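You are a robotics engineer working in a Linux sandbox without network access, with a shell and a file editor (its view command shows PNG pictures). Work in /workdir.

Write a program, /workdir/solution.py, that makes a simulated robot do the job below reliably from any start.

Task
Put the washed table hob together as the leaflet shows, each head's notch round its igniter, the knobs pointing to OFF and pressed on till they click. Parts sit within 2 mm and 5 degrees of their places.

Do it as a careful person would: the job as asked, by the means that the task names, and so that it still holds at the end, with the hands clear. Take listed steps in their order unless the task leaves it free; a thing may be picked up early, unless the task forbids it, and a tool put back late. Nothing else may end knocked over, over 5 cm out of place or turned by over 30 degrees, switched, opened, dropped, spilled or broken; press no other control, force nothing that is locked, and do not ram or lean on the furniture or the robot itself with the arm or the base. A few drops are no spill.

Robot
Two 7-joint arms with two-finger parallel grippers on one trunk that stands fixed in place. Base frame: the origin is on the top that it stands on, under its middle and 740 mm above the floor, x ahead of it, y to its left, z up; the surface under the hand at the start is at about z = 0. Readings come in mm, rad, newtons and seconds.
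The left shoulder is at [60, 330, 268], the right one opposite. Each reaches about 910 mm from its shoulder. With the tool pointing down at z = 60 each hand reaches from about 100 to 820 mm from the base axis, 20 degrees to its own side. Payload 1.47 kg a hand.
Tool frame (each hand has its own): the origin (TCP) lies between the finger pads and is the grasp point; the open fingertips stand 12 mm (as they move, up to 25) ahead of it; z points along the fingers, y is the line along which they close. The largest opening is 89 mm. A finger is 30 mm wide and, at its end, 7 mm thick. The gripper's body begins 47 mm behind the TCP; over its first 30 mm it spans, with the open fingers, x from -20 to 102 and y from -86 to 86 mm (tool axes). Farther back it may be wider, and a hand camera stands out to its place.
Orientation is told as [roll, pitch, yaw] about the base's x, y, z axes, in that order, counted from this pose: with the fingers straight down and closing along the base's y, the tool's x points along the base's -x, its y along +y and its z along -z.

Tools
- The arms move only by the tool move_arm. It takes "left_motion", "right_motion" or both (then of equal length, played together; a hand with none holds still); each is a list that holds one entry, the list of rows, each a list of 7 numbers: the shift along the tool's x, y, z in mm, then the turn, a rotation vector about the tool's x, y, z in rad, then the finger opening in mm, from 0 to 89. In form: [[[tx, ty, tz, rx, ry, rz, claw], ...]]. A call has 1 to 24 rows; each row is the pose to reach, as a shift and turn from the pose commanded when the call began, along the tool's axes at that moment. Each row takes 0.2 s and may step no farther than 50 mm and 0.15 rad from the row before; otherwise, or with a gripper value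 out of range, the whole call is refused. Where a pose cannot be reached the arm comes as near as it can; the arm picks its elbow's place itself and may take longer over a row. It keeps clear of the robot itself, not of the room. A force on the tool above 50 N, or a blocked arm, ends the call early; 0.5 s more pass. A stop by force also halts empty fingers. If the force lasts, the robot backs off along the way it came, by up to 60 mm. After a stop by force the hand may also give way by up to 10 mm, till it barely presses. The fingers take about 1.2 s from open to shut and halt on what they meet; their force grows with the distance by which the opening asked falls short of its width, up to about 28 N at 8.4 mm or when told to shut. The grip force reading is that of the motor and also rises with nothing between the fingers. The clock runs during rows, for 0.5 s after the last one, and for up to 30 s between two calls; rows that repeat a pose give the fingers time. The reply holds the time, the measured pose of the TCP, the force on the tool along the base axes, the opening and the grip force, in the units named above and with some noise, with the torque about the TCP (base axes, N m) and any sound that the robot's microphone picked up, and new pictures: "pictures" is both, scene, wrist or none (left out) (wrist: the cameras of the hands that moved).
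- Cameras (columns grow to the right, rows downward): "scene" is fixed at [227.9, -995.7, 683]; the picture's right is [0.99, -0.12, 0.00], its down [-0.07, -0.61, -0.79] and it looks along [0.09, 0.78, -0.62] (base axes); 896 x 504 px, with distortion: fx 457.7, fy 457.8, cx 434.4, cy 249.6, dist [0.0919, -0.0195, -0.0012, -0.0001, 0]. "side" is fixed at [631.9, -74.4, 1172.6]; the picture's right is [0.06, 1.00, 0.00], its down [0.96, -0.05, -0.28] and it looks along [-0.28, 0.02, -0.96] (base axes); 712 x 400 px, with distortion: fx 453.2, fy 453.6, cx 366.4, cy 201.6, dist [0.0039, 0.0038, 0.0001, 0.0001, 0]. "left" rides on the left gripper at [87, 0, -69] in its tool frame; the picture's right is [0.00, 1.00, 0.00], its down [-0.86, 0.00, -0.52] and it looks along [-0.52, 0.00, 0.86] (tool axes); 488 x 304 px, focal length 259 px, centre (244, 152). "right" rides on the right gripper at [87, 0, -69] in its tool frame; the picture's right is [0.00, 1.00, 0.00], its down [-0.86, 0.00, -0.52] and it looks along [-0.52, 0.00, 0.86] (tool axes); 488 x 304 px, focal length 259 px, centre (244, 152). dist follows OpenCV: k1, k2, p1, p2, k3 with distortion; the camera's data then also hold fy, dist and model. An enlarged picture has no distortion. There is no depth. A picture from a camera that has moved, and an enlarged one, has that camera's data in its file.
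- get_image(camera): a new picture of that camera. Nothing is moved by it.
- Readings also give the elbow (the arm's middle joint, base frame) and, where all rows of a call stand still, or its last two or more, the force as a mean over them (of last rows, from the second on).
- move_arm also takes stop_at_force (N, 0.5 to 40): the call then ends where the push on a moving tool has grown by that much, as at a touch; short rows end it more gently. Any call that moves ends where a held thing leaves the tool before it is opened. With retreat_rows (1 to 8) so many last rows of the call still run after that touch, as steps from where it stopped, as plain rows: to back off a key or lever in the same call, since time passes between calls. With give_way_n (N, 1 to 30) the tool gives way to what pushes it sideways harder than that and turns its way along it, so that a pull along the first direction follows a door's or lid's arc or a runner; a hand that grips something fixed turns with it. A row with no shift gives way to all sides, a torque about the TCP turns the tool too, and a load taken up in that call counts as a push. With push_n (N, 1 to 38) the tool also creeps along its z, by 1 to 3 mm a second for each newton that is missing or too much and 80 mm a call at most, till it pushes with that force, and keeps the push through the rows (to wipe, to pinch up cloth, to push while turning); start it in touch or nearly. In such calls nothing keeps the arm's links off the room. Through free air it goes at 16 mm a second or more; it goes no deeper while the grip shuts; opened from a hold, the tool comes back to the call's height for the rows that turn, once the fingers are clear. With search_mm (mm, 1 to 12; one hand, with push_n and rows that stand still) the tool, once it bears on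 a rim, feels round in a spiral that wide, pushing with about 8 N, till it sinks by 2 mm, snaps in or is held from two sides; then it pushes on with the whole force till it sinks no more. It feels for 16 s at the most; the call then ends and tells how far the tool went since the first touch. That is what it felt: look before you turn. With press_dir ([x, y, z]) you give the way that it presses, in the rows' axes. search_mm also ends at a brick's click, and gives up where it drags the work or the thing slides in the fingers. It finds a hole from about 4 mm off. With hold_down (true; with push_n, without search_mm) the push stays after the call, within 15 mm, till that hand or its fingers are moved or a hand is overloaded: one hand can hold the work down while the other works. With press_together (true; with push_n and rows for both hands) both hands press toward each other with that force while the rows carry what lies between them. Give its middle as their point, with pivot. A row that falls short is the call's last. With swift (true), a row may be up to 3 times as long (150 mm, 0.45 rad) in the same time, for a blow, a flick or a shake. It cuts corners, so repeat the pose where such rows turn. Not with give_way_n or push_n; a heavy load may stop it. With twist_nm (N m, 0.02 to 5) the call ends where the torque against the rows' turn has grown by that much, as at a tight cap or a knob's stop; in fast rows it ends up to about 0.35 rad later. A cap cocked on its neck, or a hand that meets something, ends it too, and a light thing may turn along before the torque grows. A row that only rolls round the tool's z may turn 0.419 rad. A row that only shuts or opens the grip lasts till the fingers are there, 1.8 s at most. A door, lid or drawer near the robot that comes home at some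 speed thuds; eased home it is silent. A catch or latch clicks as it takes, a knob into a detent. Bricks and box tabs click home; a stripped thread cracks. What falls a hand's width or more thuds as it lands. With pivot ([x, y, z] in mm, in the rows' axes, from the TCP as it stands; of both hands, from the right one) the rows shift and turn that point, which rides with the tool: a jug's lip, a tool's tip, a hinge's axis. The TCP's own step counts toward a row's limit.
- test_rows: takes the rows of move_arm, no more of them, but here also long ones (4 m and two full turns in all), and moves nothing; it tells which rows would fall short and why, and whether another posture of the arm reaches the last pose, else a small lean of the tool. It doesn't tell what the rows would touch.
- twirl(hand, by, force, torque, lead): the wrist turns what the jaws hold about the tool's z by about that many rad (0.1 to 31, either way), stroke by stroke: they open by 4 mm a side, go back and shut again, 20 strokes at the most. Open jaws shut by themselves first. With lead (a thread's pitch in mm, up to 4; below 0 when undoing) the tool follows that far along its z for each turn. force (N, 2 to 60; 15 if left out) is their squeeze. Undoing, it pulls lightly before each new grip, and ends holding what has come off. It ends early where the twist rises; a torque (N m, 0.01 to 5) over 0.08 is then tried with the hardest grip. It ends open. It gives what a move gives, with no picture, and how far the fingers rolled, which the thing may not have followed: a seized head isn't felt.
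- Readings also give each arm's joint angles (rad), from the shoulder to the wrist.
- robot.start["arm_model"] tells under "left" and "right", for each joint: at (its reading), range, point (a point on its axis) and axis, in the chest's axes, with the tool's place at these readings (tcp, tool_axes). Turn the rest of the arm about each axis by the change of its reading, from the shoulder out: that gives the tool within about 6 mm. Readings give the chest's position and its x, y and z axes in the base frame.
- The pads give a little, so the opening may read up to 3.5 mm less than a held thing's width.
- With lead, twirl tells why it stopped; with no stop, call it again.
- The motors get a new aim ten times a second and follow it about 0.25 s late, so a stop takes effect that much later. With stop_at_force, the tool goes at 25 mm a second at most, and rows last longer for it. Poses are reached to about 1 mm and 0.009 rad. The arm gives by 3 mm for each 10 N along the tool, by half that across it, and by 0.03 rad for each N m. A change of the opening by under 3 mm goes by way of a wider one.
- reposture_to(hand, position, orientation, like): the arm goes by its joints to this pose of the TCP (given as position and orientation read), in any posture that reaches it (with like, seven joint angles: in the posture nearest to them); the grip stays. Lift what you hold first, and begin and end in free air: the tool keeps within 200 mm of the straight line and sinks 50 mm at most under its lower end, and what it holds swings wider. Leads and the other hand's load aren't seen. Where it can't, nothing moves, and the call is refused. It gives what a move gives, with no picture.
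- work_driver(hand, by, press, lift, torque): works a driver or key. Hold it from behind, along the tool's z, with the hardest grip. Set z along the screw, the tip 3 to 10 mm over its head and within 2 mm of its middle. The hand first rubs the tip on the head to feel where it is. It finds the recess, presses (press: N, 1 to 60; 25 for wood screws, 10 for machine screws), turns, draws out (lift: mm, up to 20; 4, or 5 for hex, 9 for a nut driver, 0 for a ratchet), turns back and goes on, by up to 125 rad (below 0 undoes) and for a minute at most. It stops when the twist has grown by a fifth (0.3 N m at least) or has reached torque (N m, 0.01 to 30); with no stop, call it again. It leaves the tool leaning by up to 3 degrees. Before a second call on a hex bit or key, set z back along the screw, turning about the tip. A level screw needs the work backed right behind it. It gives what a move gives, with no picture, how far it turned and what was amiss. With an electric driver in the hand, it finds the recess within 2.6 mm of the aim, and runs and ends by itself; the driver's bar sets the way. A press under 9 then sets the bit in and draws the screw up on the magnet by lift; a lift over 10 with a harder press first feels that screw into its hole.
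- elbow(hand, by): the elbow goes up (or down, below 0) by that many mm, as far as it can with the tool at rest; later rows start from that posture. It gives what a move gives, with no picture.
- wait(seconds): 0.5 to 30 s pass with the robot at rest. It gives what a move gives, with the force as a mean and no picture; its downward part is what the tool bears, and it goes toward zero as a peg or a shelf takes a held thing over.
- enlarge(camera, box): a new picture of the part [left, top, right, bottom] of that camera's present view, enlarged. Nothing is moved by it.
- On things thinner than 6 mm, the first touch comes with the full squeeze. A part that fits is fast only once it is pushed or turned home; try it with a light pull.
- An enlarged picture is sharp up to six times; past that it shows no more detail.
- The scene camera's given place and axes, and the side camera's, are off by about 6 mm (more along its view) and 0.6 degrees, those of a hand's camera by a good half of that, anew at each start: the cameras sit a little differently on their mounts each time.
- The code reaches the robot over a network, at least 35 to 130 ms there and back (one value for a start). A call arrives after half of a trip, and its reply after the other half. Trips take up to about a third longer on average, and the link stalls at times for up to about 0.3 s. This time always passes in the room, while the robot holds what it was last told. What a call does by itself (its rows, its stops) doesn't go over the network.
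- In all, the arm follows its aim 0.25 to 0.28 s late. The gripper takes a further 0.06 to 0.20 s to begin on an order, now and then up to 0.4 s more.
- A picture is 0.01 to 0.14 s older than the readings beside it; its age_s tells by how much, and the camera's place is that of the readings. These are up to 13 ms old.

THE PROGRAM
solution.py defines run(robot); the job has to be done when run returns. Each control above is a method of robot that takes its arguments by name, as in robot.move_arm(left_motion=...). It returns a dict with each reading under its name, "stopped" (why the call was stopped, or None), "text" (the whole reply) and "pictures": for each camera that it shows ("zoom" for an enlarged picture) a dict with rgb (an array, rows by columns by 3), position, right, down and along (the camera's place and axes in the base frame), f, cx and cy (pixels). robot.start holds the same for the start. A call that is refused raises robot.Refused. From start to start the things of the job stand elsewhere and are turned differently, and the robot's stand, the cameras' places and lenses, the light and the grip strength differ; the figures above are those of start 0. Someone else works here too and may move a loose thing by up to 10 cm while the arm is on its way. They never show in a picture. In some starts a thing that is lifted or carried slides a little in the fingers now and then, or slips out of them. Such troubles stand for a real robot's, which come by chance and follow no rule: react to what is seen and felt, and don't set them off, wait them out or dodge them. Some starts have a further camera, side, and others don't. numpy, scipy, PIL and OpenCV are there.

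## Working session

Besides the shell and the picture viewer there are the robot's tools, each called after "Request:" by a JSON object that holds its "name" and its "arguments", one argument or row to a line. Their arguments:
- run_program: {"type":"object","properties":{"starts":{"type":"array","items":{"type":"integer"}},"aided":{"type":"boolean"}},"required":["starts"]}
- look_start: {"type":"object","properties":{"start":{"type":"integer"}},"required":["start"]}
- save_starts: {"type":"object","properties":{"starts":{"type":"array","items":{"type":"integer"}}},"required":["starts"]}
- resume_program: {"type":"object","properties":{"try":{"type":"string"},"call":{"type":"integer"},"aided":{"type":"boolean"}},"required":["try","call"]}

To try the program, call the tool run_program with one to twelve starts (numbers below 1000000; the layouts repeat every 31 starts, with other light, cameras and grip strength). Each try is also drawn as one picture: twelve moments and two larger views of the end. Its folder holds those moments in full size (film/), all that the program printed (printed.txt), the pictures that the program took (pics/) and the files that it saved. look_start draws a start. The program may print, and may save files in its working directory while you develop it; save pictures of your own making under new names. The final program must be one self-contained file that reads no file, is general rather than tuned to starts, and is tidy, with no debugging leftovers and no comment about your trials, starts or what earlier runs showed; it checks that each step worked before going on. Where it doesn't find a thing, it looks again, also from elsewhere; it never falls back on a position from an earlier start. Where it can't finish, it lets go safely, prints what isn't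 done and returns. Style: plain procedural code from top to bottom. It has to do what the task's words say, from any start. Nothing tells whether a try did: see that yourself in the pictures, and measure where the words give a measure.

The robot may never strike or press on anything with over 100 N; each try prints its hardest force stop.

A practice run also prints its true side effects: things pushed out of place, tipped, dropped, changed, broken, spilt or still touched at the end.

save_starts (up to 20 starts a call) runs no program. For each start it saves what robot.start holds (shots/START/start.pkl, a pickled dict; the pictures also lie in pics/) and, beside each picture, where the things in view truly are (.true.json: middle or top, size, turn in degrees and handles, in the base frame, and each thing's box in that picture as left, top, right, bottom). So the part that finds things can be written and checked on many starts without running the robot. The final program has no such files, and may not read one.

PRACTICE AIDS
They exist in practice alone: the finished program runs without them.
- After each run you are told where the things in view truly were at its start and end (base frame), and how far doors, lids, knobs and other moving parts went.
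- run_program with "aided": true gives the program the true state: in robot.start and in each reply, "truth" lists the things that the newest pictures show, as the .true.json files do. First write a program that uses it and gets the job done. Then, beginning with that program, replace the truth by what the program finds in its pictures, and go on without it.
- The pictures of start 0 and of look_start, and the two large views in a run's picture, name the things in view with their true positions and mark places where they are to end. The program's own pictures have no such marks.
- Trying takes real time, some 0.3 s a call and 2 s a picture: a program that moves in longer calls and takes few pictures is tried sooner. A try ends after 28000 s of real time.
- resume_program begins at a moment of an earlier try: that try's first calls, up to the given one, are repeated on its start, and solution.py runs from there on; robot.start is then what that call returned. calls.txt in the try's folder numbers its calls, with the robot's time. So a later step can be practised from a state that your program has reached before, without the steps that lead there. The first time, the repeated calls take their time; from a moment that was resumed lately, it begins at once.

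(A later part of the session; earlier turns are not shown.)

```bash
cd /workdir; cat src/c_vision.py src/d_finding.py
```

```text
# ------------------------------------------------------------------ vision

def make_view(shot):
    """A shot made ready for use: its camera placed, the colour cast removed, the fingers masked."""
    picture, arm = shot.picture, shot.arm
    view = Record(arm=arm, camera=shot.tool @ arm.mount, colour=(picture["rgb"] * arm.tint).astype(np.float32),
                  focal=picture["f"], middle=np.array([picture["cx"], picture["cy"]]) - 0.5, fields={})
    view.smooth = cv2.GaussianBlur(view.colour, (0, 0), 0.7)
    view.free = np.ones(view.colour.shape[:2], np.uint8)
    for side in (-1, 1):
        levels = project(view, placed(shot.tool, finger_points(shot.width) * (1, side, 1))).reshape(-1, 6, 2)
        for pair in zip(levels, levels[1:]):
            cv2.fillConvexPoly(view.free, cv2.convexHull(np.vstack(pair).astype(np.int32)), 0)
    rim = 7 if arm.calibrated else 37
    view.free = cv2.erode(view.free, np.ones((rim, rim), np.uint8))
    view.free[:3] = view.free[-3:] = view.free[:, :3] = view.free[:, -3:] = 0
    return view


def wood_tint(views):
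    """Channel gains that give the table top, which fills most of the work area, its usual colour."""
    spots = lattice(np.arange(0, 560, 10), span(400, 10), [0])
    rgb = np.vstack([free_pixels(view, spots) for view in views]) + 1
    wood = rgb[(rgb[:, 0] > 1.3 * rgb[:, 2]) & (rgb[:, 1] > np.percentile(rgb[:, 1], 20))]
    return np.array([1.24, 1.0, 0.69]) / np.median(wood / wood[:, 1:2], axis=0) if len(wood) > 50 else np.ones(3)


def project(view, points):
    local = (points - view.camera[:3, 3]) @ view.camera[:3, :3]
    return local[..., :2] / np.maximum(local[..., 2:], 5.0) * view.focal + view.middle


def pick_pixels(image, pixels):
    columns = np.clip(np.rint(pixels[..., 0]), 0, image.shape[1] - 1).astype(int)
    rows = np.clip(np.rint(pixels[..., 1]), 0, image.shape[0] - 1).astype(int)
    return image[rows, columns]


def free_pixels(view, points):
    """The colours at those of the points that the picture shows."""
    pixels = project(view, points)
    return pick_pixels(view.smooth, pixels)[pick_pixels(view.free, pixels) > 0]


def pixels_per_mm(view, where):
    return view.focal / max((where[:3, 3] - view.camera[:3, 3]) @ view.camera[:3, 2], 30.0)


def edge_field(colour, blur):
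    """Edge directions as complex numbers of doubled angle, near 1 in size at any clear edge."""
    level = cv2.GaussianBlur(np.log(colour + 20), (0, 0), blur)
    slope = cv2.Sobel(level, -1, 1, 0, scale=1 / 8) + 1j * cv2.Sobel(level, -1, 0, 1, scale=1 / 8)
    return ((slope ** 2).sum(2) / ((abs(slope) ** 2).sum(2) + (0.035 / blur) ** 2)).astype(np.complex64)


def edge_match(views, edges, poses, grain):
    """For each pose, how well the edges lie on edges of the pictures (up to 1), at a grain in mm."""
    total, count = np.zeros(len(poses)), np.zeros(len(poses))
    for view in views:
        blur = round(max(0.7, 0.5 * grain * pixels_per_mm(view, poses[len(poses) // 2])), 1)
        if blur not in view.fields:
            view.fields[blur] = edge_field(view.colour, blur)
        for start in range(0, len(poses), 2000):
            some = slice(start, start + 2000)
            pixels = project(view, placed(poses[some], edges[:, :3]))
            along = (project(view, placed(poses[some], edges[:, :3] + edges[:, 3:])) - pixels) @ (1, 1j)
            seen = pick_pixels(view.free, pixels)
            match = -(pick_pixels(view.fields[blur], pixels) * np.conj(along) ** 2).real / (abs(along) ** 2 + 1e-9)
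            total[some] += (match * seen).sum(1)
            count[some] += seen.sum(1)
    return total / np.maximum(count, 0.6 * len(edges))


def in_sight(form, points, eye):
    """Which points the shape's own body leaves in sight of an eye; all in the shape's frame."""
    rays = (eye - points) / np.linalg.norm(eye - points, axis=1)[:, None]
    steps = points[:, None] + rays[:, None] * np.r_[0.6, 1:70][None, :, None]
    hidden = np.zeros(steps.shape[:2], bool)
    for x, y, inner, outer, bottom, top in form.tubes:
        radius, z = np.hypot(steps[..., 0] - x, steps[..., 1] - y), steps[..., 2]
        hidden |= (radius > inner + 0.1) & (radius < outer - 0.1) & (z > bottom + 0.1) & (z < top - 0.1)
    for where, low, high in form.blocks:
        local = placed(np.linalg.inv(where), steps)
        hidden |= ((local > np.add(low, 0.1)) & (local < np.add(high, -0.1))).all(2)
    return ~hidden.any(1)


def trace_edges(view, form, where, reach):
    """Looks across each visible edge point for a step in colour, at most reach mm away."""
    edges = form.edges[in_sight(form, form.edges[:, :3], between(where, view.camera)[:3, 3])]
    pixels = project(view, placed(where, edges[:, :3]))
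    seen = pick_pixels(view.free, pixels) > 0
    edges, pixels = edges[seen], pixels[seen]
    if not len(edges):
        return None
    along = project(view, placed(where, edges[:, :3] + 0.1 * edges[:, 3:])) - pixels
    along /= np.linalg.norm(along, axis=1)[:, None] + 1e-9
    across = along[:, ::-1] * (-1, 1)
    scale = pixels_per_mm(view, where @ pose(edges[:, :3].mean(0)))
    width = max(reach * scale, 1.5)
    offsets = span(width + 1, 0.25)
    lines = (pixels[:, None] + across[:, None] * offsets[:, None]).astype(np.float32)
    profile = sum(cv2.remap(view.smooth, lines + np.float32(k * along[:, None]), None, cv2.INTER_CUBIC)
                  for k in (-1, 0, 1)) / 3
    level = np.log(np.maximum(profile, 0) + 20)
    step, offsets = np.linalg.norm(level[:, 4:] - level[:, :-4], axis=2), offsets[2:-2]
    peak = np.zeros(step.shape, bool)
    peak[:, 1:-1] = (step[:, 1:-1] >= step[:, 2:]) & (step[:, 1:-1] > step[:, :-2]) & (step[:, 1:-1] > 0.035)
    merit = np.sqrt(step) * peak * np.exp(-0.85 * (offsets / width) ** 2)
    found = merit.max(1) > 0
    slope = np.linalg.norm(profile[:, 4:] - profile[:, :-4], axis=2)
    steepest = (slope * (abs(offsets - offsets[merit.argmax(1), None]) <= 1.0)).argmax(1)
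    targets = pixels + across * offsets[steepest, None]
    return Record(points=edges[found, :3], targets=targets[found], across=across[found], scale=scale, total=len(edges))


def align(form, views, pose_for, spread, reaches):
    """Finds the values, each within about its spread of 0, for which pose_for(values, view) fits all views.

    Gives the values and the share of the visible edge points that then lie on an edge."""
    spread = np.array(spread, float)
    scaled = np.zeros(len(spread))
    for reach in reaches:
        traces = [(view, trace_edges(view, form, pose_for(scaled * spread, view), reach)) for view in views]
        traces = [(view, trace) for view, trace in traces if trace]
        if not traces:
            return scaled * spread, 0.0

        def misses(values):
            return np.concatenate([
                ((project(view, placed(pose_for(values * spread, view), t.points)) - t.targets) * t.across).sum(1)
                / np.hypot(1, 0.15 * t.scale) for view, t in traces])

        softness = max(0.5, reach / 2)

        def costs(values):
            miss = misses(values)
            return np.r_[np.sign(miss) * softness * np.sqrt(np.log1p((miss / softness) ** 2)), values]

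        scaled = least_squares(costs, scaled, max_nfev=8).x
    return scaled * spread, (abs(misses(scaled)) < 0.8).sum() / max(sum(t.total for _, t in traces), 45)


def fit(form, views, guess, spread, reaches=(2.0, 1.2, 0.7, 0.5)):
    """The pose near guess that fits best, and its quality; spread bounds each shift and turn."""
    values, quality = align(form, views, lambda values, _: guess @ twist(values), spread, reaches)
    return guess @ twist(values), quality


def colours(view, where, points):
    """Brightness and blueness (below 0 for warm colours) of the picture at a shape's points."""
    rgb = free_pixels(view, placed(where, points[:, :3]))
    if len(rgb) < 0.3 * len(points):
        return np.full(1, np.nan), np.full(1, np.nan)
    return rgb.mean(1), (rgb[:, 2] - rgb[:, 0]) / (rgb[:, 2] + rgb[:, 0] + 10)


def round_things(view, forms, floor):
    """Places on the level floor where the picture shows the circles of each shape: (match, shape, pose)."""
    grain, eye = 2.0, view.camera[:3, 3]
    reach = 1.2 * (eye[2] - floor) + 100
    corner = np.maximum(eye[:2] - reach, (-150, -950))
    columns, rows = ((np.minimum(eye[:2] + reach, (880, 950)) - corner) / grain).astype(int)
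    ground = corner + lattice(np.arange(rows), np.arange(columns))[:, ::-1] * grain
    sharp = cv2.GaussianBlur(view.colour, (0, 0), max(0.1, 0.3 * grain * view.focal / (eye[2] - floor)))
    planes, found = {}, []
    for form in forms:
        total, count = 0, 0
        for radius, z in form.circles:
            if z not in planes:
                pixels = project(view, np.c_[ground, np.full(len(ground), floor + z)])
                pixels = pixels.reshape(rows, columns, 2).astype(np.float32)
                free = cv2.remap(view.free, pixels, None, cv2.INTER_NEAREST).astype(np.float32)
                planes[z] = edge_field(cv2.remap(sharp, pixels, None, cv2.INTER_LINEAR), 0.7) * free, free
            field, free = planes[z]
            spot = span(radius + 2 * grain, grain)
            spot = spot[None] + 1j * spot[:, None]
            band = np.maximum(0, 1 - abs(abs(spot) - radius) / grain)
            kernel = band / band.sum() * spot ** 2 / (abs(spot) ** 2 + 1e-9)
            total += cv2.filter2D(field.real.copy(), -1, kernel.real) + cv2.filter2D(field.imag.copy(), -1, kernel.imag)
            count += cv2.filter2D(free, -1, band / band.sum())
        match = total / np.maximum(count, 0.8 * len(form.circles))
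        peaks = np.flatnonzero((match > 0.4) & (match == cv2.dilate(match, np.ones((15, 15), np.uint8))))
        for index in peaks[np.argsort(-match.flat[peaks])][:8]:
            found.append((float(match.flat[index]), form, pose((*ground[index], floor))))
    return found


# ----------------------------------------------------------------- finding

def looks_right(view, form, where):
    """Whether the colours at that pose are those of the shape's kind."""
    radius = form.radius
    body, core = {
        "dish": ((radius - 14, 3), (radius - 24, 3)),
        "head": ((radius - 5, 19), (4, 24)),
        "ring": ((radius - 4.5, 12), (radius - 6, 12)),
        "cap": ((0.7 * radius, 14), (7, 15)),
        "support": ((radius - 3, 8.5), (radius + 10, 0)),
        "knob": ((12, 14), (radius + 16, 0)),
        "seat": ((radius - 7, 10), (5, 5)),
    }[form.kind]
    light, blue = colours(view, where, hoop(*body))
    ratio = np.median(light) / np.median(colours(view, where, hoop(*core))[0])
    if form.kind == "dish":
        return np.percentile(blue, 75) > -0.04
    if form.kind == "ring":
        return np.median(blue) < -0.39
    if form.kind in ("head", "seat"):
        return ratio > 1.8 and np.median(blue) > -0.3
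    if form.kind == "cap":
        around = np.percentile(colours(view, where, hoop(radius + 14, 0))[0], 70) if where[2, 3] < 30 else 150
        return 0.45 < ratio < 1.6 and np.median(light) < 0.8 * around and np.median(blue) > -0.3
    return ratio < 0.75 and np.median(blue) < 0.03


def on_wood(view, form, where):
    blue = colours(view, where, hoop(form.radius + 14, 0))[1]
    return np.mean((blue < -0.15) & (blue > -0.42)) > 0.45


def turned_to_fit(form, views, where, grain, limit=np.pi):
    """The pose turned about its axis, by limit at most, so that the shape's marks fit the pictures."""
    if not form.period:
        return where
    poses = np.array([where @ pose(yaw=angle) for angle in span(min(limit, form.period / 2), 2 * DEG)])
    merit = edge_match(views, form.marks, poses, grain)
    if form.kind == "knob":
        for view in views:
            pixels = project(view, placed(poses, rods([(4, 0, 28), (14, 0, 28)])[:, :3]))
            light = np.percentile(pick_pixels(view.smooth, pixels).mean(-1), 25, axis=1)
            merit += light / (light.max() + 1)
    return poses[merit.argmax()]


def behind_leaflet(view, leaflet, where):
    """Whether the line of sight to that pose passes through the leaflet's face."""
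    if leaflet is None:
        return False
    eye, goal = placed(np.linalg.inv(leaflet), np.array([view.camera[:3, 3], where[:3, 3]]))
    before, after = (1.37 * (point[0] + 96) - point[2] for point in (eye, goal))
    hit = eye + (goal - eye) * before / (before - after)
    return before * after < 0 and abs(hit[1]) < 215 and hit[2] < 275


def sightings(view, forms, leaflet=None, floor=0.0):
    """The parts that the picture shows standing upright on the table, or on the hob's plate."""
    found = []
    for match, form, where in round_things(view, forms, floor):
        if match < 0.5 or not looks_right(view, form, where) or behind_leaflet(view, leaflet, where):
            continue
        if floor or on_wood(view, form, where):
            where = turned_to_fit(form, [view], where, 1.5)
            where, quality = fit(form, [view], where, (2, 2, 0.01, 1e-4, 1e-4, 0.05), (2.5, 2))
            found.append(Record(form=form, where=where, merit=(match + quality) / 2))
    return found


def pooled(seen):
    """Merges the sightings of several pictures to one for each place, the surest first."""
    for one in seen:
        others = [o.merit for o in seen if o.form is one.form and apart(o.where, one.where) < 18]
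        one.weight = one.merit + 0.04 * min(len(others) - 1, 2)
    kept = []
    for one in sorted(seen, key=lambda one: -one.weight):
        if all(apart(one.where, other.where) > 0.8 * max(one.form.radius, other.form.radius) + 8 for other in kept):
            kept.append(one)
    return kept


def find_hob(views):
    """Swings the hob's outline round each seat that the pictures show; None if it fits nowhere."""
    form, seats, best = hob_shape(), [seat_shape(size) for size in SEATS], (0.4, None)
    for view in views:
        for match, seat, where in round_things(view, seats, PLATE_Z):
            if match > 0.6 and looks_right(view, seat, where):
                back = np.linalg.inv(pose((*SEATS[seat.size], PLATE_Z)))
                poses = np.array([where @ pose(yaw=angle) @ back for angle in np.arange(0, TURN, 1.5 * DEG)])
                merit = edge_match([view], form.top, poses, 4.0)
                best = max(best, (merit.max(), poses[merit.argmax()]), key=lambda pair: pair[0])
    return best[1]


def find_leaflet(views):
    """The pose at which the leaflet's border lies on edges and its face on paper; None if there is none."""
    form = leaflet_shape()
    poses = np.array([pose((x, y, 0), yaw) for x, y, yaw in
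                      lattice(640 + span(156, 12), span(480, 12), span(18, 3) * DEG)])
    margin = rods([(-88, -198, 13), (-88, 198, 13), (88, 198, 254), (88, -198, 254), (-88, -198, 13)])[:, :3]
    paper, count = np.zeros(len(poses)), np.zeros(len(poses))
    for view in views:
        red, _, blue = cv2.split(cv2.GaussianBlur(view.colour, (0, 0), 2))
        pale = ((blue - red) / (blue + red + 10) > -0.17) & (red > 70)
        pixels = project(view, placed(poses, margin))
        paper += pick_pixels(pale * view.free, pixels).sum(1)
        count += pick_pixels(view.free, pixels).sum(1)
    poses = poses[paper > 0.7 * np.maximum(count, 16)]
    if not len(poses):
        return None
    merit = edge_match(views, form.top, poses, 12.0)
    return poses[merit.argmax()] if merit.max() > 0.3 else None
```

```bash
cd /workdir; cat src/e_arms.py src/f_room.py src/g_survey.py
```

```text
# -------------------------------------------------------------------- arms

def make_arm(robot, name):
    picture = robot.start["pictures"][name]
    side = 1 if name == "left" else -1
    arm = Record(robot=robot, name=name, side=side, shoulder=np.array([60.0, 330.0 * side, 268.0]), opening=89.0,
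                 tint=np.ones(3), calibrated=False, parked=False, load=None, clicks=0, lens=picture["f"])
    take_readings(arm, robot.start)
    axes = Rotation.from_matrix(np.c_[picture["right"], picture["down"], picture["along"]]).as_matrix()
    arm.mount = between(arm.tool, frame(picture["position"], axes))
    arm.aim = arm.tool
    return arm


def take_readings(arm, reply):
    axes = Rotation.from_euler("xyz", reply[arm.name + "_orientation"]).as_matrix() @ DOWN
    arm.tool = frame(reply[arm.name + "_position"], axes)
    arm.width = reply[arm.name + "_width"]
    arm.force = np.array(reply.get(arm.name + "_mean force", reply[arm.name + "_wrist_force"]))
    arm.joints = reply[arm.name + "_joint angles"]
    arm.stopped = reply.get("stopped")
    arm.clicks += "snap" in str(reply.get("heard", ""))


def rows_to(arm, poses):
    """Rows for the poses, their turns counted on past half a turn."""
    rows, turn = [], np.zeros(3)
    for where in poses:
        shift, short_way = np.split(untwist(between(arm.aim, where)), 2)
        long_way = short_way * (1 - TURN / max(np.linalg.norm(short_way), 1e-6))
        turn = min(short_way, long_way, key=lambda way: np.linalg.norm(way - turn))
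        rows.append([*map(float, shift), *map(float, turn), arm.opening])
    return rows


def move(arm, poses, opening=None, **options):
    """Takes the tool through the poses; True if it came to the last one without a stop.

    Rows count from the pose last commanded, which is kept as arm.aim and put right by the readings."""
    arm.parked = False
    if opening is not None:
        arm.opening = float(min(opening, 89.0))
    for start in range(0, len(poses), 22):
        some = poses[start:start + 22]
        take_readings(arm, arm.robot.move_arm(**{arm.name + "_motion": [rows_to(arm, some)]}, **options))
        arm.aim = some[-1]
        error = untwist(between(arm.aim, arm.tool))
        shift, turn = np.linalg.norm(error[:3]), np.linalg.norm(error[3:])
        if turn > 0.014 or "measured" in (arm.stopped or ""):
            arm.aim = arm.tool
        elif arm.stopped or shift > 2.0:
            arm.aim = frame(arm.tool[:3, 3], arm.aim[:3, :3])
        if arm.stopped or shift > 15.0 or turn > 0.05:
            return False
    return True


def thinned(poses, count):
    """At most so many of the poses, the last among them."""
    return poses[::-int(np.ceil(len(poses) / count))][::-1]


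def in_reach(arm, poses):
    """Asks the robot whether the arm can pass through the poses from where it is now."""
    try:
        reply = arm.robot.test_rows(**{arm.name + "_motion": [rows_to(arm, thinned(poses, 24))]})
    except arm.robot.Refused:
        return False
    return "every row is in reach" in reply["text"]


def straight(start, goal, step=46.0):
    """Poses on the straight way to goal, near enough to each other to serve as rows."""
    shift, turn = goal[:3, 3] - start[:3, 3], untwist(between(start, goal))[3:]
    count = int(np.ceil(max(np.linalg.norm(shift) / step, np.linalg.norm(turn) / 0.14, 1)))
    return [frame(start[:3, 3] + shift * k / count, start[:3, :3] @ Rotation.from_rotvec(turn * k / count).as_matrix())
            for k in range(1, count + 1)]


def go(arm, goal, opening=None, step=46.0, **options):
    return move(arm, straight(arm.aim, goal, step) + [goal], opening, **options)


def descend(arm, goal, stages, held=np.eye(4)):
    """Goes down to goal in stages (height left, step), each taking out the error that the one before left.

    The error is taken at the held pose.  False after a touch."""
    for height, step in stages:
        arm.aim = pose((arm.tool @ held - arm.aim @ held)[:3, 3]) @ arm.aim
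        if not move(arm, straight(arm.aim, raised(goal, height), step), stop_at_force=6):
            return False
    return True


def set_fingers(arm, opening):
    move(arm, [arm.aim], opening)


def shoot(arm):
    picture = arm.robot.get_image(camera=arm.name)["pictures"][arm.name]
    return Record(arm=arm, picture=picture, tool=arm.tool, width=arm.width)


def shoot_close(arm, point, half):
    """An enlarged picture that reaches about half mm to each side of a point."""
    x, y, depth = between(arm.tool @ arm.mount, pose(point))[:3, 3]
    size = np.clip(arm.lens * half / max(depth, 30.0), 26, 152) * np.array([1.6, 1.0])
    middle = np.clip(arm.lens * np.array([x, y]) / max(depth, 30.0) + (244, 152), size, (488, 304) - size)
    box = [int(round(value)) for value in (*(middle - size), *(middle + size))]
    picture = arm.robot.enlarge(camera=arm.name, box=box)["pictures"]["zoom"]
    return Record(arm=arm, picture=picture, tool=arm.tool, width=arm.width)


# ---------------------------------------------------------------- the room
# What stands in the way is kept as a map of heights.

CELL = 2.5
MAP_CORNER = np.array([-400.0, -1100.0])
TALL = 2000.0


def disc(x, y, radius):
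    return hoop(radius, 0, (x, y), 24)[:, :2]


def slab(where, x_from, x_to, half_y):
    corners = [(x_from, -half_y, 0), (x_to, -half_y, 0), (x_to, half_y, 0), (x_from, half_y, 0)]
    return placed(where, np.array(corners))[:, :2]


def solids(form, where):
    """Heights and outlines of the tubes and blocks of an upright shape."""
    for x, y, inner, outer, _, top in form.tubes:
        x, y, z = placed(where, np.array([(x, y, top)]))[0]
        yield z, [disc(x, y, radius) for radius in (outer, inner) if radius > 0]
    for inside, low, high in form.blocks:
        yield where[2, 3] + high[2], [slab(where @ inside, low[0], high[0], high[1])]


def obstacles(world, without, fine):
    """Heights and outlines of all known things but the parts in without; parts count as solid unless fine."""
    things = [(60, disc(0, 0, 53)), (100, slab(pose(), -115, 73, 29)), (TALL, slab(pose(), -300, 18, 19))]
    for arm in world.arms:
        things += [(15, disc(*arm.shoulder[:2], 64)), (TALL, disc(*arm.shoulder[:2], 52)),
                   (70, slab(pose(arm.shoulder), -100, 0, 35))]
    standing = [part for part in world.parts if part.where is not None]
    if world.leaflet is None:
        things.append((270, slab(pose(), 480, 1000, 1100)))
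    else:
        things += [(1.37 * (x + 108), slab(world.leaflet, x, 96, 210)) for x in range(-96, 96, 12)]
        wall = max([slab(world.leaflet, -96, 96, 210)[:, 0].max()] + [part.where[0, 3] + 62 for part in standing])
        things.append((TALL, slab(pose(), wall, 1000, 1100)))
    if world.hob is not None:
        things += [(PLATE_Z, slab(world.hob, -175, 175, 115)), (45, slab(world.hob @ pose((0, 115, 0)), 100, 175, 25))]
    things = [(height, [corners]) for height, corners in things]
    if world.hob is not None:
        things += solids(hob_shape(), world.hob)
    for part in standing:
        if any(part is other for other in without):
            continue
        if fine and tilt(part.where) < 5 * DEG:
            things += solids(part.form, part.where)
        else:
            points = placed(part.where, outline(part.form))
            things.append((points[:, 2].max(), [cv2.convexHull(points[:, :2].astype(np.float32))[:, 0]]))
    return things


def outline(form):
    """Points on the cylinder that encloses a part."""
    return np.vstack([hoop(form.radius, z, count=16)[:, :3] for z in (0, form.height)] + [np.zeros(3)])


def height_maps(world, margins, without=(), fine=False):
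    """Maps on which everything is wider by each of the margins."""
    heights = np.zeros((int(2200 / CELL), int(1400 / CELL)), np.float32)
    for height, outlines in sorted(obstacles(world, without, fine), key=lambda thing: thing[0]):
        cv2.fillPoly(heights, [np.rint((corners - MAP_CORNER) / CELL).astype(np.int32) for corners in outlines], float(height))
    sizes = [2 * int(round(margin / CELL)) + 1 for margin in margins]
    return [cv2.dilate(heights, cv2.getStructuringElement(cv2.MORPH_ELLIPSE, (size, size))) for size in sizes]


def intrusion(heights, tools, points):
    """For each tool pose, how far it would have to rise for the points to clear the map."""
    points = placed(tools, points)
    return (pick_pixels(heights, (points[..., :2] - MAP_CORNER) / CELL) - points[..., 2]).max(-1)


def hand_points(opening):
    """Points on the fingers, the gripper's body, its camera and the wrist, in the tool frame."""
    finger = finger_points(opening)
    wrist = [hoop(52, z, count=12)[:, :3] for z in (-120, -180, -240, -300)]
    return np.vstack([finger, finger * (1, -1, 1), lattice(span(38, 19), span(52, 26), [-40]),
                      lattice([58, 80, 105], span(30, 30), [-43]), lattice([-60], span(30, 30), [-66]), *wrist])


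def roll_of(arm, tools):
    """The tool's heading counted from the line out of the shoulder; the wrist cannot pass through 0."""
    out = tools[..., :3, 3] - 250 * tools[..., :3, 2] - arm.shoulder
    return (heading(tools) - np.arctan2(out[..., 1], out[..., 0])) % TURN


def wrist_roll(arm):
    return np.pi + arm.side * arm.joints[6]


def strain(arm, tools):
    """A cost for each tool pose: 0 where the arm is at ease, infinite where it cannot get."""
    axis = tools[..., :3, 2]
    flange = tools[..., :3, 3] - 250 * axis - arm.shoulder
    out = flange * (1, 1, 0)
    spread = np.linalg.norm(out, axis=-1)
    out -= (out * axis).sum(-1, keepdims=True) * axis
    stretch = np.linalg.norm(flange - 76 * out / np.linalg.norm(out, axis=-1, keepdims=True), axis=-1)
    roll = abs(roll_of(arm, tools) - np.pi)
    cost = 0.1 * roll ** 2 + np.maximum(0, stretch - 600) / 40 + np.maximum(0, 150 - stretch) / 40
    cost += np.maximum(0, 300 - np.hypot(flange[..., 0], flange[..., 1] + 2 * arm.shoulder[1])) / 60
    return np.where((stretch > 113) & (stretch < 642) & (spread > 120) & (roll < 163 * DEG), cost, np.inf)


def swing(arm, start, goal, roll):
    """Poses from start to goal on an arc round the shoulder, the wrist turning on from roll."""
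    ends = []
    for tool in (start, goal):
        x, y = tool[:2, 3] - arm.shoulder[:2]
        bearing, yaw = np.arctan2(y, x), heading(tool)
        yaw += TURN * round(((roll_of(arm, tool) if ends else roll) + bearing - yaw) / TURN)
        lean = Rotation.from_matrix(pose(yaw=-yaw)[:3, :3] @ tool[:3, :3] @ DOWN).as_rotvec()
        ends.append(np.r_[np.hypot(x, y), bearing, tool[2, 3], yaw, lean])
    change = ends[1] - ends[0]
    length = np.linalg.norm([change[0], change[1] * max(ends[0][0], ends[1][0]), change[2]])
    poses = []
    for share in np.linspace(0, 1, int(np.ceil(max(length / 30, np.linalg.norm(change[3:]) / 0.135, 1))) + 1):
        radius, bearing, z, yaw, *lean = ends[0] + change * share
        position = (*(arm.shoulder[:2] + radius * np.array([np.cos(bearing), np.sin(bearing)])), z)
        poses.append(pose(position, yaw) @ frame((0, 0, 0), Rotation.from_rotvec(lean).as_matrix() @ DOWN))
    return np.array(poses)


def cheapest_track(places, costs):
    """One place out of each row of places, from the middle of the first row to the middle of the last."""
    lanes = np.arange(places.shape[1])
    total, choices = np.where(lanes == len(lanes) // 2, 0.0, np.inf), []
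    for k in range(1, len(places)):
        length = np.linalg.norm(places[k][:, None] - places[k - 1][None], axis=2) + 1
        sums = total + np.where(length < 56, length ** 1.2 * (costs[k][:, None] + costs[k - 1][None]), np.inf)
        choices.append(sums.argmin(1))
        total = sums.min(1)
    track = [len(lanes) // 2]
    for choice in reversed(choices):
        track.insert(0, choice[track[0]])
    return np.arange(len(places)), np.array(track)


def routes(world, arm, start, goal, opening, roll, load=None, held=None):
    """Ways from start to goal that keep the hand off everything, the best first.

    A load goes low and round other things, so that it falls only a little if it slips."""
    arc, points = swing(arm, start, goal, roll), hand_points(opening)
    along = np.gradient(arc[:, :2, 3] @ (1, 1j)) + 1e-6
    shifts = np.outer(1j * along / abs(along), span(170, 10))
    tools = np.repeat(arc[:, None], shifts.shape[1], axis=1)
    tools[..., :2, 3] += np.stack([shifts.real, shifts.imag], -1)
    if load is not None:
        points = np.vstack([points, placed(held, outline(load.form))])
    needs = [tools[..., 2, 3] + intrusion(np.maximum(heights + 20, 70) if load is None else heights + 13, tools, points)
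             for heights in height_maps(world, (22, 12, 0), [load])]
    if load is None:
        needs = np.maximum(needs, tools[..., 2, 3])
    costs = needs + np.array([0, 30, 400])[:, None, None]
    tools[..., 2, 3] = np.choose(costs.argmin(0), needs)
    costs = 1 + (costs.min(0) - (costs.min() if load else arc[:, None, 2, 3])) / (15 if load else 60)
    if load is not None:
        x, y = tools[..., 0, 3], tools[..., 1, 3]
        costs += 20 * ((x < 60) | (y < world.table[0]) | (y > world.table[1]))
    ease, ways = np.minimum(strain(arm, tools), 100), []
    for care, stiffness in ((1, 0), (8, 0.01), (1, 1)):
        poses = tools[cheapest_track(tools[..., :2, 3], costs + care * ease + stiffness * abs(shifts))]
        z = np.r_[start[2, 3], poses[:, 2, 3], goal[2, 3]]
        distance = abs(np.arange(len(z))[:, None] - np.arange(len(z)))
        poses[:, 2, 3] = (z[None] - 45 * np.maximum(distance - 1, 0)).max(1)[1:-1]
        if z.max() < 700 and not any(np.allclose(poses, other) for other in ways):
            ways.append(poses)
            way = [start]
            for where in (*poses, goal):
                if not np.allclose(where, way[-1], atol=1e-3):
                    way += straight(way[-1], where, 49)
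            yield way[1:] + [goal]


def follow_route(world, arm, goal):
    held = arm.load.held if arm.load else None
    for way in routes(world, arm, arm.aim, goal, max(arm.width, arm.opening), wrist_roll(arm), arm.load, held):
        if in_reach(arm, way):
            return move(arm, way)
    return False


def reposture(arm, goal):
    """Rises clear of everything and goes to goal by the joints, into an untwisted posture; True if it did."""
    go(arm, raised(arm.aim, max(0, 340 - arm.aim[2, 3])))
    x, y = goal[:2, 3] - arm.shoulder[:2]
    joints = [-arm.side * np.arctan2(y, x), -0.4, 0, 2.2, 0, 1.3, arm.side * (roll_of(arm, goal) - np.pi)]
    if arm.tool[2, 3] < 200:
        return False
    try:
        take_readings(arm, arm.robot.reposture_to(
            hand=arm.name, position=goal[:3, 3].tolist(), like=[float(angle) for angle in joints],
            orientation=Rotation.from_matrix(goal[:3, :3] @ DOWN).as_euler("xyz").tolist()))
    except arm.robot.Refused:
        return False
    arm.aim = arm.tool
    return apart(arm.tool, goal) < 15


def park(world, arm):
    """Takes the hand up and out to its own side and untwists the arm; True if it is there."""
    if not arm.parked:
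        goal = tool_pose(arm.shoulder + (0, 310 * arm.side, 92), -90 * DEG * arm.side)
        arrived = follow_route(world, arm, goal)
        arm.parked = (arrived and abs(arm.joints[2]) < 0.9) or reposture(arm, goal) or arrived
    return arm.parked


def make_room(world, arm):
    return all(park(world, other) for other in world.arms if other is not arm)


def travel(world, arm, goal, opening=None):
    """Brings the tool to goal, with the other arm out of the way; True if it got there."""
    if opening is not None:
        arm.opening = float(min(opening, 89.0))
    return make_room(world, arm) and follow_route(world, arm, goal)


def look_at(world, arm, point, distance, leans=(0, 15, -15, 31), roll=np.pi):
    """Brings the camera to that distance from a point and faces it; True if it got there."""
    yaws, leans = lattice(np.arange(0, 360, 10) * DEG, np.array(leans) * DEG).T
    tools = np.array([tool_pose((0, 0, 0), yaw, lean) for yaw, lean in zip(yaws, leans)])
    cameras = tools @ arm.mount
    tools[:, :3, 3] = point - distance * cameras[:, :3, 2] - cameras[:, :3, 3]
    cost = 0.3 * strain(arm, tools) + abs(roll_of(arm, tools) - roll) + 0.6 * (np.arange(len(tools)) % (len(tools) // 36))
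    cost[intrusion(np.maximum(height_maps(world, [22])[0] + 20, 70), tools, hand_points(89)) > 0] = np.inf
    for _ in range(3):
        best = cost.argmin()
        if np.isfinite(cost[best]) and travel(world, arm, tools[best], 89):
            return True
        cost[abs(wrapped(yaws - yaws[best])) < 35 * DEG] = np.inf
    return False
# ------------------------------------------------------------------ survey

# Where an arm looks down from: distance and bearing from its shoulder, camera height.
FIRST_LOOKS = ((410, -50, 540), (410, 5, 540), (400, 60, 520))
MORE_LOOKS = ((260, -85, 480), (270, -20, 480), (260, 100, 480), (520, -25, 480), (520, 30, 480), (260, 40, 480))

# From where a camera looks at the hob to be calibrated: wrist roll and distance.
STATIONS = ((70, 250), (110, 140), (150, 140), (210, 250), (250, 140), (290, 140),
            (250, 250), (180, 140), (120, 140), (90, 250))


def look_down(world, arm, looks):
    shots = []
    for distance, bearing, height in looks:
        point = arm.shoulder * (1, 1, 0) + distance * pose(yaw=bearing * DEG * arm.side)[:3, 0]
        if look_at(world, arm, point, height, (31, 20)):
            shots.append(shoot(arm))
    return shots


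def calibrate(world):
    """Measures the hob and the true mounts of both hand cameras together; True if the pictures agree."""
    form, close = hob_shape(), []
    for arm in world.arms:
        wide = []
        for size, (roll, distance) in zip(list(SEATS) * 5, STATIONS):
            seat, spindle = (placed(world.hob, np.array([(*spots[size], 70.0)]))[0] for spots in (SEATS, SPINDLES))
            far = distance > 200
            if len(wide) < 6 and look_at(world, arm, (seat + spindle) / 2 if far else seat, distance, roll=roll * DEG):
                wide.append(shoot(arm))
                close += [shoot_close(arm, seat, 42)] + ([shoot_close(arm, spindle, 32)] if far else [])
        if len(wide) < 2:
            return False
        adjust(world, form, [arm], wide, (12, 8, 5, 3, 2, 1.5))
        arm.calibrated = True
    return adjust(world, form, world.arms, close, (3, 2, 1.2, 0.7, 0.5)) > 0.45


def adjust(world, form, arms, shots, reaches):
    """Shifts the hob's pose and these arms' camera mounts so that the shots fit best; gives the quality."""
    first = {arm.name: 3 + 6 * k for k, arm in enumerate(arms)}

    def hob_for(values):
        return world.hob @ pose((values[0], values[1], 0), values[2])

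    def pose_for(values, view):
        return view.camera @ between(view.camera @ twist(values[first[view.arm.name]:]), hob_for(values))

    spread = (8, 8, 0.04) + (5, 5, 5, 0.008, 0.008, 0.008) * len(arms)
    values, quality = align(form, [make_view(shot) for shot in shots], pose_for, spread, reaches)
    world.hob = hob_for(values)
    for arm in arms:
        arm.mount = arm.mount @ twist(values[first[arm.name]:])
    return quality


def note_parts(world, shots):
    """Gives every loose part that the shots show its place, on the table or on the hob's plate."""
    loose = [part for part in world.parts if not part.done and part.held is None]
    forms = list({id(part.form): part.form for part in loose}.values())
    seen = []
    for view in map(make_view, shots):
        seen += [one for one in sightings(view, forms, world.leaflet) if not over_hob(world, one.where, -10)]
        if any(part.lifted for part in loose):
            seen += [one for one in sightings(view, [part.form for part in loose if part.lifted], None, PLATE_Z)
                     if over_hob(world, one.where, 0)
                     and all(apart(one.where, world.hob @ pose((*spot, 0))) > 14 for spot in SEATS.values())]
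    seen = [one for one in pooled(seen) if one.weight > 0.55
            and sum(form is one.form and apart(one.where, place) < 15 for form, place in world.empty) < 2
            and not any(part.done and part.form is one.form and apart(one.where, part.where) < 25 for part in world.parts)]
    for form in forms:
        takers = [part for part in loose if part.form is form]
        for one in [one for one in seen if one.form is form][:len(takers)]:
            part = min(takers, key=lambda part: 150 if part.where is None else apart(part.where, one.where))
            takers = [other for other in takers if other is not part]
            if part.where is None or (one.weight > 0.65 and 12 < apart(part.where, one.where) < 150):
                part.where = one.where


def over_hob(world, where, margin):
    x, y = between(world.hob, where)[:2, 3]
    return abs(x) < 175 + margin and abs(y) < 115 + margin


def survey(world):
    """Finds the hob, the leaflet and the parts, and calibrates the cameras; False if the hob isn't found."""
    shots = []
    for looks in (FIRST_LOOKS, MORE_LOOKS):
        for arm in world.arms:
            new = look_down(world, arm, looks)
            if new and looks is FIRST_LOOKS:
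                arm.tint = wood_tint([make_view(shot) for shot in new])
            shots += new
        views = [make_view(shot) for shot in shots]
        if world.leaflet is None:
            world.leaflet = find_leaflet(views)
        if world.hob is None:
            world.hob = find_hob(views)
            if world.hob is not None and not calibrate(world):
                world.hob = None
        if world.hob is not None:
            note_parts(world, shots)
            if world.leaflet is not None and all(part.where is not None for part in world.parts):
                break
    return world.hob is not None


def look_for(world, part, near):
    """Looks for a lost part, first round the place near and then all over the table; True if it is found."""
    arms = sorted(world.arms, key=lambda arm: np.linalg.norm(near[:2] - arm.shoulder[:2]))
    for arm, roll in ((arms[0], 180), (arms[0], 90), (arms[0], 270), (arms[1], 180)):
        if look_at(world, arm, near * (1, 1, 0), 360, (31, 15, 0), roll * DEG):
            note_parts(world, [shoot(arm)])
            if part.where is not None:
                return True
    for looks in (FIRST_LOOKS, MORE_LOOKS):
        for arm in arms:
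            note_parts(world, look_down(world, arm, looks))
            if part.where is not None:
                return True
    return False
```

```bash
cd /workdir; cat src/h_plan.py src/i_steps.py
```

```text
# ---------------------------------------------------------------- planning

HOVER = 80.0
LIFT = 14.0
ABOVE_SEAT = 27.0


def grip(width, tips, turn, lean=0.0, offset=0.0, cost=0.0):
    """A grasp: the tool's pose in the part's frame, with the fingertips' lowest corner at height tips."""
    tool = tool_pose((-12 * np.sin(lean), offset, tips + 13 * abs(np.sin(lean))), 0.0, lean)
    tool = pose(yaw=turn) @ tool @ pose((0, 0, -tip_reach(width)))
    return Record(tool=tool, width=width, opening=width + 18, cost=cost + 3 * abs(lean))


def grips_for(form, exact):
    """The ways to hold a part; exact ones leave its marks in the camera's sight."""
    turns = np.arange(0, 360, 15) * DEG
    leans = np.array([0, -10, 10, -19, 19, -27]) * DEG
    if form.kind == "dish":
        return [grip(4.5, 4.5, turn, offset=side * (form.radius - 1.8)) for turn in turns for side in (-1, 1)]
    if form.kind == "support":
        return [grip(38.2, 45.5, turn) for turn in turns[::6]]
    if form.kind == "knob":
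        return ([grip(11.8, 15.5, turn) for turn in turns[::12]] +
                [grip(35.0, 2.5, turn, lean, cost=1.5) for turn in turns for lean in leans])
    if form.kind == "head":
        return [grip(2 * form.radius + 1, 9.8, turn, lean, cost=0.5 * abs(turn - np.pi) * exact)
                for turn in turns for lean in leans if not exact or abs(turn - np.pi) < 50 * DEG]
    return [grip(2 * form.radius, 2.5 if form.kind == "ring" else 6.8, turn, lean) for turn in turns for lean in leans]


def goal_of(world, part, size):
    """Where the part belongs on the hob's side of that size."""
    z, yaw = STEPS[part.form.kind]
    return world.hob @ pose((*(SPINDLES if part.form.kind == "knob" else SEATS)[size], z), yaw)


def open_goals(world, part):
    if part.form.size:
        return [goal_of(world, part, part.form.size)]
    goals = [goal_of(world, part, size) for size in SPINDLES]
    return [goal for goal in goals if not any(other.done and apart(other.where, goal) < 20 for other in world.parts)]


def stack_at(world, where):
    return [part for part in world.parts if part.where is not None and apart(part.where, where) < 15]


def access(arm, maps, tools, opening, rise):
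    """The cost of bringing the tool down to each pose from rise mm above it."""
    points = hand_points(opening)
    cost = strain(arm, tools) + 0.3 * strain(arm, raised(tools, rise))
    return cost + sum(np.where(intrusion(heights, tools, points) > 0, price, 0)
                      for heights, price in zip(maps, (np.inf, 6, 0.7, 0.7)))


def plans_for(world, part, start, goal, exact, period):
    """All ways to take the part from start to goal, turned by any multiple of period; the best first."""
    at_start, at_goal = (height_maps(world, (0, 5, 15, 27), [part] + stack_at(world, end), True) for end in (start, goal))
    goals = np.array([goal @ pose(yaw=angle) for angle in np.arange(0, TURN - 0.01, period or 15 * DEG)])
    plans = []
    for arm in world.arms:
        for hold in grips_for(part.form, exact):
            tool = start @ hold.tool
            cost = hold.cost + 0.3 * arm.parked + float(access(arm, at_start, tool, hold.opening, HOVER))
            if np.isfinite(cost):
                cost += 0.1 * abs(wrapped(heading(tool) - heading(arm.aim)))
                cost += sum(2.0 for other, failed in part.failures
                            if other is arm and abs(wrapped(heading(tool) - heading(failed))) < 25 * DEG)
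                costs = access(arm, at_goal, goals @ hold.tool, hold.opening - 5, ABOVE_SEAT)
                costs += 0.1 * abs(roll_of(arm, goals @ hold.tool) - roll_of(arm, tool))
                if np.isfinite(costs.min()):
                    plans.append(Record(arm=arm, grip=hold, goal=goals[costs.argmin()], final=exact,
                                        cost=cost + costs.min()))
    return sorted(plans, key=lambda plan: plan.cost)


def direct_plans(world, part, start):
    plans = [plan for goal in open_goals(world, part)
             for plan in plans_for(world, part, start, goal, True, part.form.period)]
    return sorted(plans, key=lambda plan: plan.cost)


def free_spots(world, part, near):
    """Bare places among the things on the table where the part can be put down, the nearest first."""
    spots = lattice(np.arange(130, 600, 35), span(700, 35))
    crowded = pick_pixels(height_maps(world, [part.form.radius + 45], [part])[0], (spots - MAP_CORNER) / CELL) > 0
    spots = spots[~crowded & (spots[:, 1] > world.table[0]) & (spots[:, 1] < world.table[1])]
    return [pose((x, y, 0)) for x, y in sorted(spots, key=lambda spot: np.linalg.norm(spot - near[:2, 3]))]


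def relay_plans(world, part):
    """Ways to a place on the table from which the part can go to the hob in one move."""
    goals = open_goals(world, part)
    placers = [arm for arm in world.arms
               if any(np.linalg.norm(goal[:2, 3] - arm.shoulder[:2]) < 680 for goal in goals)]
    spots = [spot for spot in free_spots(world, part, part.where)
             if any(250 < np.linalg.norm(spot[:2, 3] - arm.shoulder[:2]) < 620 for arm in placers)]
    for spot in spots[:40:3]:
        for angle in np.arange(0, part.form.period or 1.0, 60 * DEG):
            if direct_plans(world, part, spot @ pose(yaw=angle)):
                plans = plans_for(world, part, part.where, spot @ pose(yaw=angle), False, part.form.period)
                if plans:
                    yield from plans[:3]


def reachable(world, part, plan):
    """Asks the robot whether the arm can follow the plan from where it is now."""
    arm, grasp, release = plan.arm, part.where @ plan.grip.tool, plan.goal @ plan.grip.tool
    if not make_room(world, arm):
        return False
    hover, above = raised(grasp, HOVER), raised(release, ABOVE_SEAT)
    first = next(routes(world, arm, arm.aim, hover, plan.grip.opening, wrist_roll(arm)), None)
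    second = next(routes(world, arm, raised(grasp, LIFT), above, plan.grip.width, roll_of(arm, hover),
                         part, np.linalg.inv(plan.grip.tool)), None)
    return bool(first and second) and in_reach(arm, [*thinned(first, 11), grasp, *thinned(second, 11), release])


def choose_plan(world, part):
    """The best plan that an arm can follow: straight to the hob if possible, else by way of the table."""
    for plans in (direct_plans(world, part, part.where), relay_plans(world, part)):
        refused = []
        for plan in plans:
            if len(refused) == 6:
                break
            if not any(plan.arm is other.arm and apart(plan.goal, other.goal) < 20
                       and abs(heading(between(plan.grip.tool, other.grip.tool))) < 20 * DEG for other in refused):
                if reachable(world, part, plan):
                    return plan
                if not refused and not plan.arm.parked and park(world, plan.arm) and reachable(world, part, plan):
                    return plan
                refused.append(plan)
    return None


# ------------------------------------------------------------------- steps

FLAT = (3, 3, 0.01, 1e-4, 1e-4, 0.1)
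LOOSE = (2.5, 2.5, 2.5, 0.06, 0.06, 0.1)


def middle_of(form, where):
    return (where @ pose((0, 0, form.height / 2)))[:3, 3]


def close_view(arm, form, where, extra):
    return make_view(shoot_close(arm, middle_of(form, where), form.radius + extra))


def best_fit(form, view, guesses, spread, turn):
    """Fits the shape from the first guess and from the most promising others; gives pose and quality."""
    merit = edge_match([view], form.top, guesses, 2.5)
    starts = [guesses[0]]
    for index in np.argsort(-merit)[:40]:
        if len(starts) < 4 and all(abs(untwist(between(start, guesses[index])) * (1, 1, 1, 30, 30, 0)).max() > 3
                                   for start in starts):
            starts.append(guesses[index])
    fits = [fit(form, [view], start, spread, (2.5, 1.5)) for start in starts]
    where = max(fits, key=lambda result: result[1])[0]
    where = turned_to_fit(form, [view], where @ pose(yaw=heading(between(where, guesses[0]))), 1.0, turn)
    return fit(form, [view], where, spread, (1.5, 1.0, 0.7, 0.5))


def levelled(view, form, where, guess, doubt):
    """The pose slid along the line of sight to the height of guess, if a picture cannot tell the two apart."""
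    middle = middle_of(form, where)
    ray, rise = middle - view.camera[:3, 3], middle_of(form, guess)[2] - middle[2]
    return pose(ray * rise / ray[2]) @ where if abs(rise) < doubt else where


def convincing(view, form, where, quality):
    return quality > 0.7 or (quality > 0.45 and looks_right(view, form, where))


def measure_standing(arm, form, guess):
    """The pose of a part that stands near guess, by a close picture; None if it isn't there."""
    view = close_view(arm, form, guess, 20)
    guesses = np.array([guess] + [pose((x, y, 0)) @ guess for x, y in lattice(span(18, 2), span(18, 2))])
    where, quality = best_fit(form, view, guesses, FLAT, np.pi)
    return where if convincing(view, form, where, quality) else None


def measure_held(arm, part):
    """The part's pose in the tool frame, by a close picture; None if it cannot be made out."""
    guess = arm.tool @ part.held
    view = close_view(arm, part.form, guess, 10)
    pads = arm.tool @ pose((0, 0, tip_reach(arm.width) - 5))
    slides = lattice(span(10, 2.5), [0], np.arange(-2.5, 11, 2.5), [0], span(24, 8) * DEG, [0])
    guesses = np.array([guess] + [pads @ twist(slide) @ between(pads, guess) for slide in slides])
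    where, quality = best_fit(part.form, view, guesses, LOOSE, 12 * DEG)
    where = levelled(view, part.form, where @ pose(yaw=like(part.form, guess, where)), guess, 1.8)
    return between(arm.tool, where) if quality > 0.45 else None


def like(form, guess, where):
    """The turn about its axis, of those that leave a shape the same, which brings where nearest to guess."""
    angle = heading(between(where, guess))
    return form.period * round(angle / form.period) if form.period else angle


def measure_seated(arm, form, goal):
    """The pose of a part that was set down at goal, by a close picture; None if it isn't there."""
    view = close_view(arm, form, goal, 14)
    shifts = lattice(span(6, 2), span(6, 2), [0, 3, 6, 9], span(8, 8) * DEG, span(8, 8) * DEG, [0])
    where, quality = best_fit(form, view, np.array([goal] + [goal @ twist(shift) for shift in shifts]), LOOSE, np.pi)
    where = where @ pose(yaw=like(form, goal, where))
    if tilt(goal) < 1 * DEG and tilt(where) < 3.5 * DEG and abs(where[2, 3] - goal[2, 3]) < 4.5:
        x, y, _ = middle_of(form, levelled(view, form, where, goal, 5))
        where = fit(form, [view], pose((x, y, goal[2, 3]), heading(where)), FLAT, (1.0, 0.7, 0.5))[0]
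    return where if convincing(view, form, where, quality) else None


def measure(arm, form, guess):
    if guess[2, 3] > 8:
        return measure_seated(arm, form, guess)
    return measure_standing(arm, form, pose(guess[:3, 3] * (1, 1, 0), heading(guess)))


def sits_right(where, goal):
    error = between(goal, where)
    return (np.hypot(*error[:2, 3]) < 1.7 and -3.0 < error[2, 3] < 1.8 and tilt(error) < 3.5 * DEG
            and abs(heading(error)) < 3.8 * DEG)


def lose(part, arm):
    """Notes that the part is not where it was thought to be, and where to look for it first."""
    part.last_seen = part.where[:3, 3] if part.where is not None else (arm.tool @ part.held)[:3, 3]
    part.where = part.held = arm.load = None


def is_home(world, part):
    """Whether the part, as last measured, sits in a place of its own on the hob."""
    goals = [goal @ pose(yaw=like(part.form, part.where, goal)) for goal in open_goals(world, part)]
    return any(sits_right(part.where, goal) for goal in goals) and (part.form.kind != "knob" or part.clicked)


def approach(world, part):
    """Brings a hand over the part and measures it there; gives the plan to go on with, or None."""
    for _ in range(4):
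        plan = choose_plan(world, part)
        if plan is None:
            return None
        arm, hold, expected = plan.arm, plan.grip, part.where
        if not travel(world, arm, raised(expected @ hold.tool, HOVER), hold.opening):
            part.failures.append((arm, expected @ hold.tool))
            continue
        where = measure(arm, part.form, expected)
        if where is None:
            world.empty.append((part.form, expected))
            part.failures.append((arm, expected @ hold.tool))
            lose(part, arm)
            return None
        part.where = where @ pose(yaw=like(part.form, expected, where))
        part.done = is_home(world, part)
        if part.done:
            return None
        if apart(where, expected) < 6 and abs(heading(between(expected, part.where))) < 5 * DEG:
            return plan
    return None


def pick_up(part, plan):
    """Goes down, grips the part and lifts it; True if the fingers hold it."""
    arm, hold = plan.arm, plan.grip
    grasp = part.where @ hold.tool
    clear = max(part.form.height + 6 - (grasp[2, 3] - part.where[2, 3] - tip_reach(hold.opening)), 12)
    if descend(arm, grasp, ((clear, 20), (4, 5), (0, 4))):
        held = between(arm.tool, part.where)
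        set_fingers(arm, 0)
        if -4 < arm.width - hold.width < 3:
            part.origin, part.held, part.where, arm.load = part.where, held, None, part
            part.lifted, part.clicked = True, False
            go(arm, raised(grasp, LIFT if part.origin[2, 3] < 8 else ABOVE_SEAT), step=7)
            if still_held(arm, hold):
                return True
            lose(part, arm)
        set_fingers(arm, hold.opening)
    part.failures.append((arm, grasp))
    go(arm, raised(arm.aim, max(0, grasp[2, 3] + HOVER - arm.aim[2, 3])))
    return False


def still_held(arm, hold):
    return abs(arm.width - hold.width) < min(5, hold.width - 1.5)


def lower_onto(arm, part, goal):
    """Lowers the held part till it touches; gives the height that it then lacks to goal."""
    tool = goal @ np.linalg.inv(part.held)
    descend(arm, tool, ((20, 10), (11, 4), (3.5, 2.5), (-4, 2.5)), part.held)
    if not arm.stopped:
        go(arm, raised(arm.aim, min(0, 3 - (arm.tool @ part.held)[2, 3])), step=4, stop_at_force=6)
    return arm.tool[2, 3] - tool[2, 3]


def press(arm, force, **options):
    """Pushes straight down with that force."""
    down = [float(value) for value in -arm.aim[2, :3]]
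    move(arm, [arm.aim] * 8, push_n=force, press_dir=down, **options)
    arm.aim = frame(arm.tool[:3, 3], arm.aim[:3, :3])


def seat(arm, part, goal):
    """Sets the held part on its place on the hob; a knob is pressed on till it clicks."""
    arm.clicks = 0
    short = lower_onto(arm, part, goal)
    if short > 2.0 and not arm.clicks and arm.width > 1.5:
        press(arm, 9, search_mm=3)
    if part.form.kind == "knob" and not arm.clicks and arm.width > 1.5:
        press(arm, 22)
    part.clicked = arm.clicks > 0


def let_go(arm, part, hold):
    """Opens the fingers and draws the hand back to where its camera sees the part."""
    part.where, part.held, arm.load = arm.tool @ part.held, None, None
    set_fingers(arm, arm.width + 13)
    go(arm, raised(arm.aim, 20), step=10)
    go(arm, raised(arm.aim, HOVER - 20), hold.opening)


def carry(world, part, plan, goal):
    """Takes the held part over goal and measures it in the fingers; True if it can be set down there."""
    arm = plan.arm
    if not travel(world, arm, raised(goal @ plan.grip.tool, ABOVE_SEAT)):
        return False
    for rise in (0, 25):
        if rise:
            go(arm, raised(arm.aim, rise))
        held = measure_held(arm, part) if still_held(arm, plan.grip) else None
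        if held is not None:
            part.held, tool = held, goal @ np.linalg.inv(held)
            return tilt(between(tool, arm.aim)) < 4 * DEG or in_reach(arm, [raised(tool, 20), tool])
    return False


def put_down(world, part, plan):
    """Sets the held part down at the plan's goal, or else where it came from, and checks how it stands."""
    arm, hold, goal = plan.arm, plan.grip, plan.goal
    arrived = carry(world, part, plan, goal)
    if not arrived and still_held(arm, hold):
        part.failures.append((arm, part.origin @ hold.tool))
        goal = part.origin
        if not travel(world, arm, raised(goal @ hold.tool, ABOVE_SEAT)):
            goal = raised(arm.aim @ part.held, -30)
    if not still_held(arm, hold):
        return lose(part, arm)
    if arrived and plan.final:
        seat(arm, part, goal)
    else:
        lower_onto(arm, part, goal)
    let_go(arm, part, hold)
    where = measure(arm, part.form, goal if arrived else part.where)
    if where is None:
        part.failures.append((arm, goal @ hold.tool))
    else:
        part.where = where
        part.done = is_home(world, part)


def put_on_hob(world, part):
    """Works on one part until it sits in its place; True if it does."""
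    for _ in range(8):
        if part.where is None and not look_for(world, part, part.last_seen):
            return False
        plan = approach(world, part)
        if plan is not None and pick_up(part, plan):
            put_down(world, part, plan)
        if part.done:
            return True
    return False


def make_parts():
    """The parts in the order of the leaflet's steps."""
    forms = [make(size) for make in (dish_shape, head_shape, ring_shape, cap_shape, support_shape) for size in SEATS]
    return [Record(form=form, where=None, held=None, done=False, lifted=False, clicked=False, failures=[],
                   last_seen=np.array([300.0, 0.0, 0.0])) for form in forms + [knob_shape()] * 2]


def run(robot):
    world = Record(arms=[make_arm(robot, "left"), make_arm(robot, "right")], parts=make_parts(),
                   hob=None, leaflet=None, empty=[])
    if survey(world):
        across = [world.hob[1, 3]] + [part.where[1, 3] for part in world.parts if part.where is not None]
        world.table = (min(across), max(across))
        for part in world.parts:
            if not put_on_hob(world, part):
                break
    else:
        print("The hob was not found.")
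    for arm in world.arms:
        park(world, arm)
    missing = [f"{part.form.size} {part.form.kind}".strip() for part in world.parts if not part.done]
    print("Not done: " + ", ".join(missing) + "." if missing else "The hob is put together.")
```

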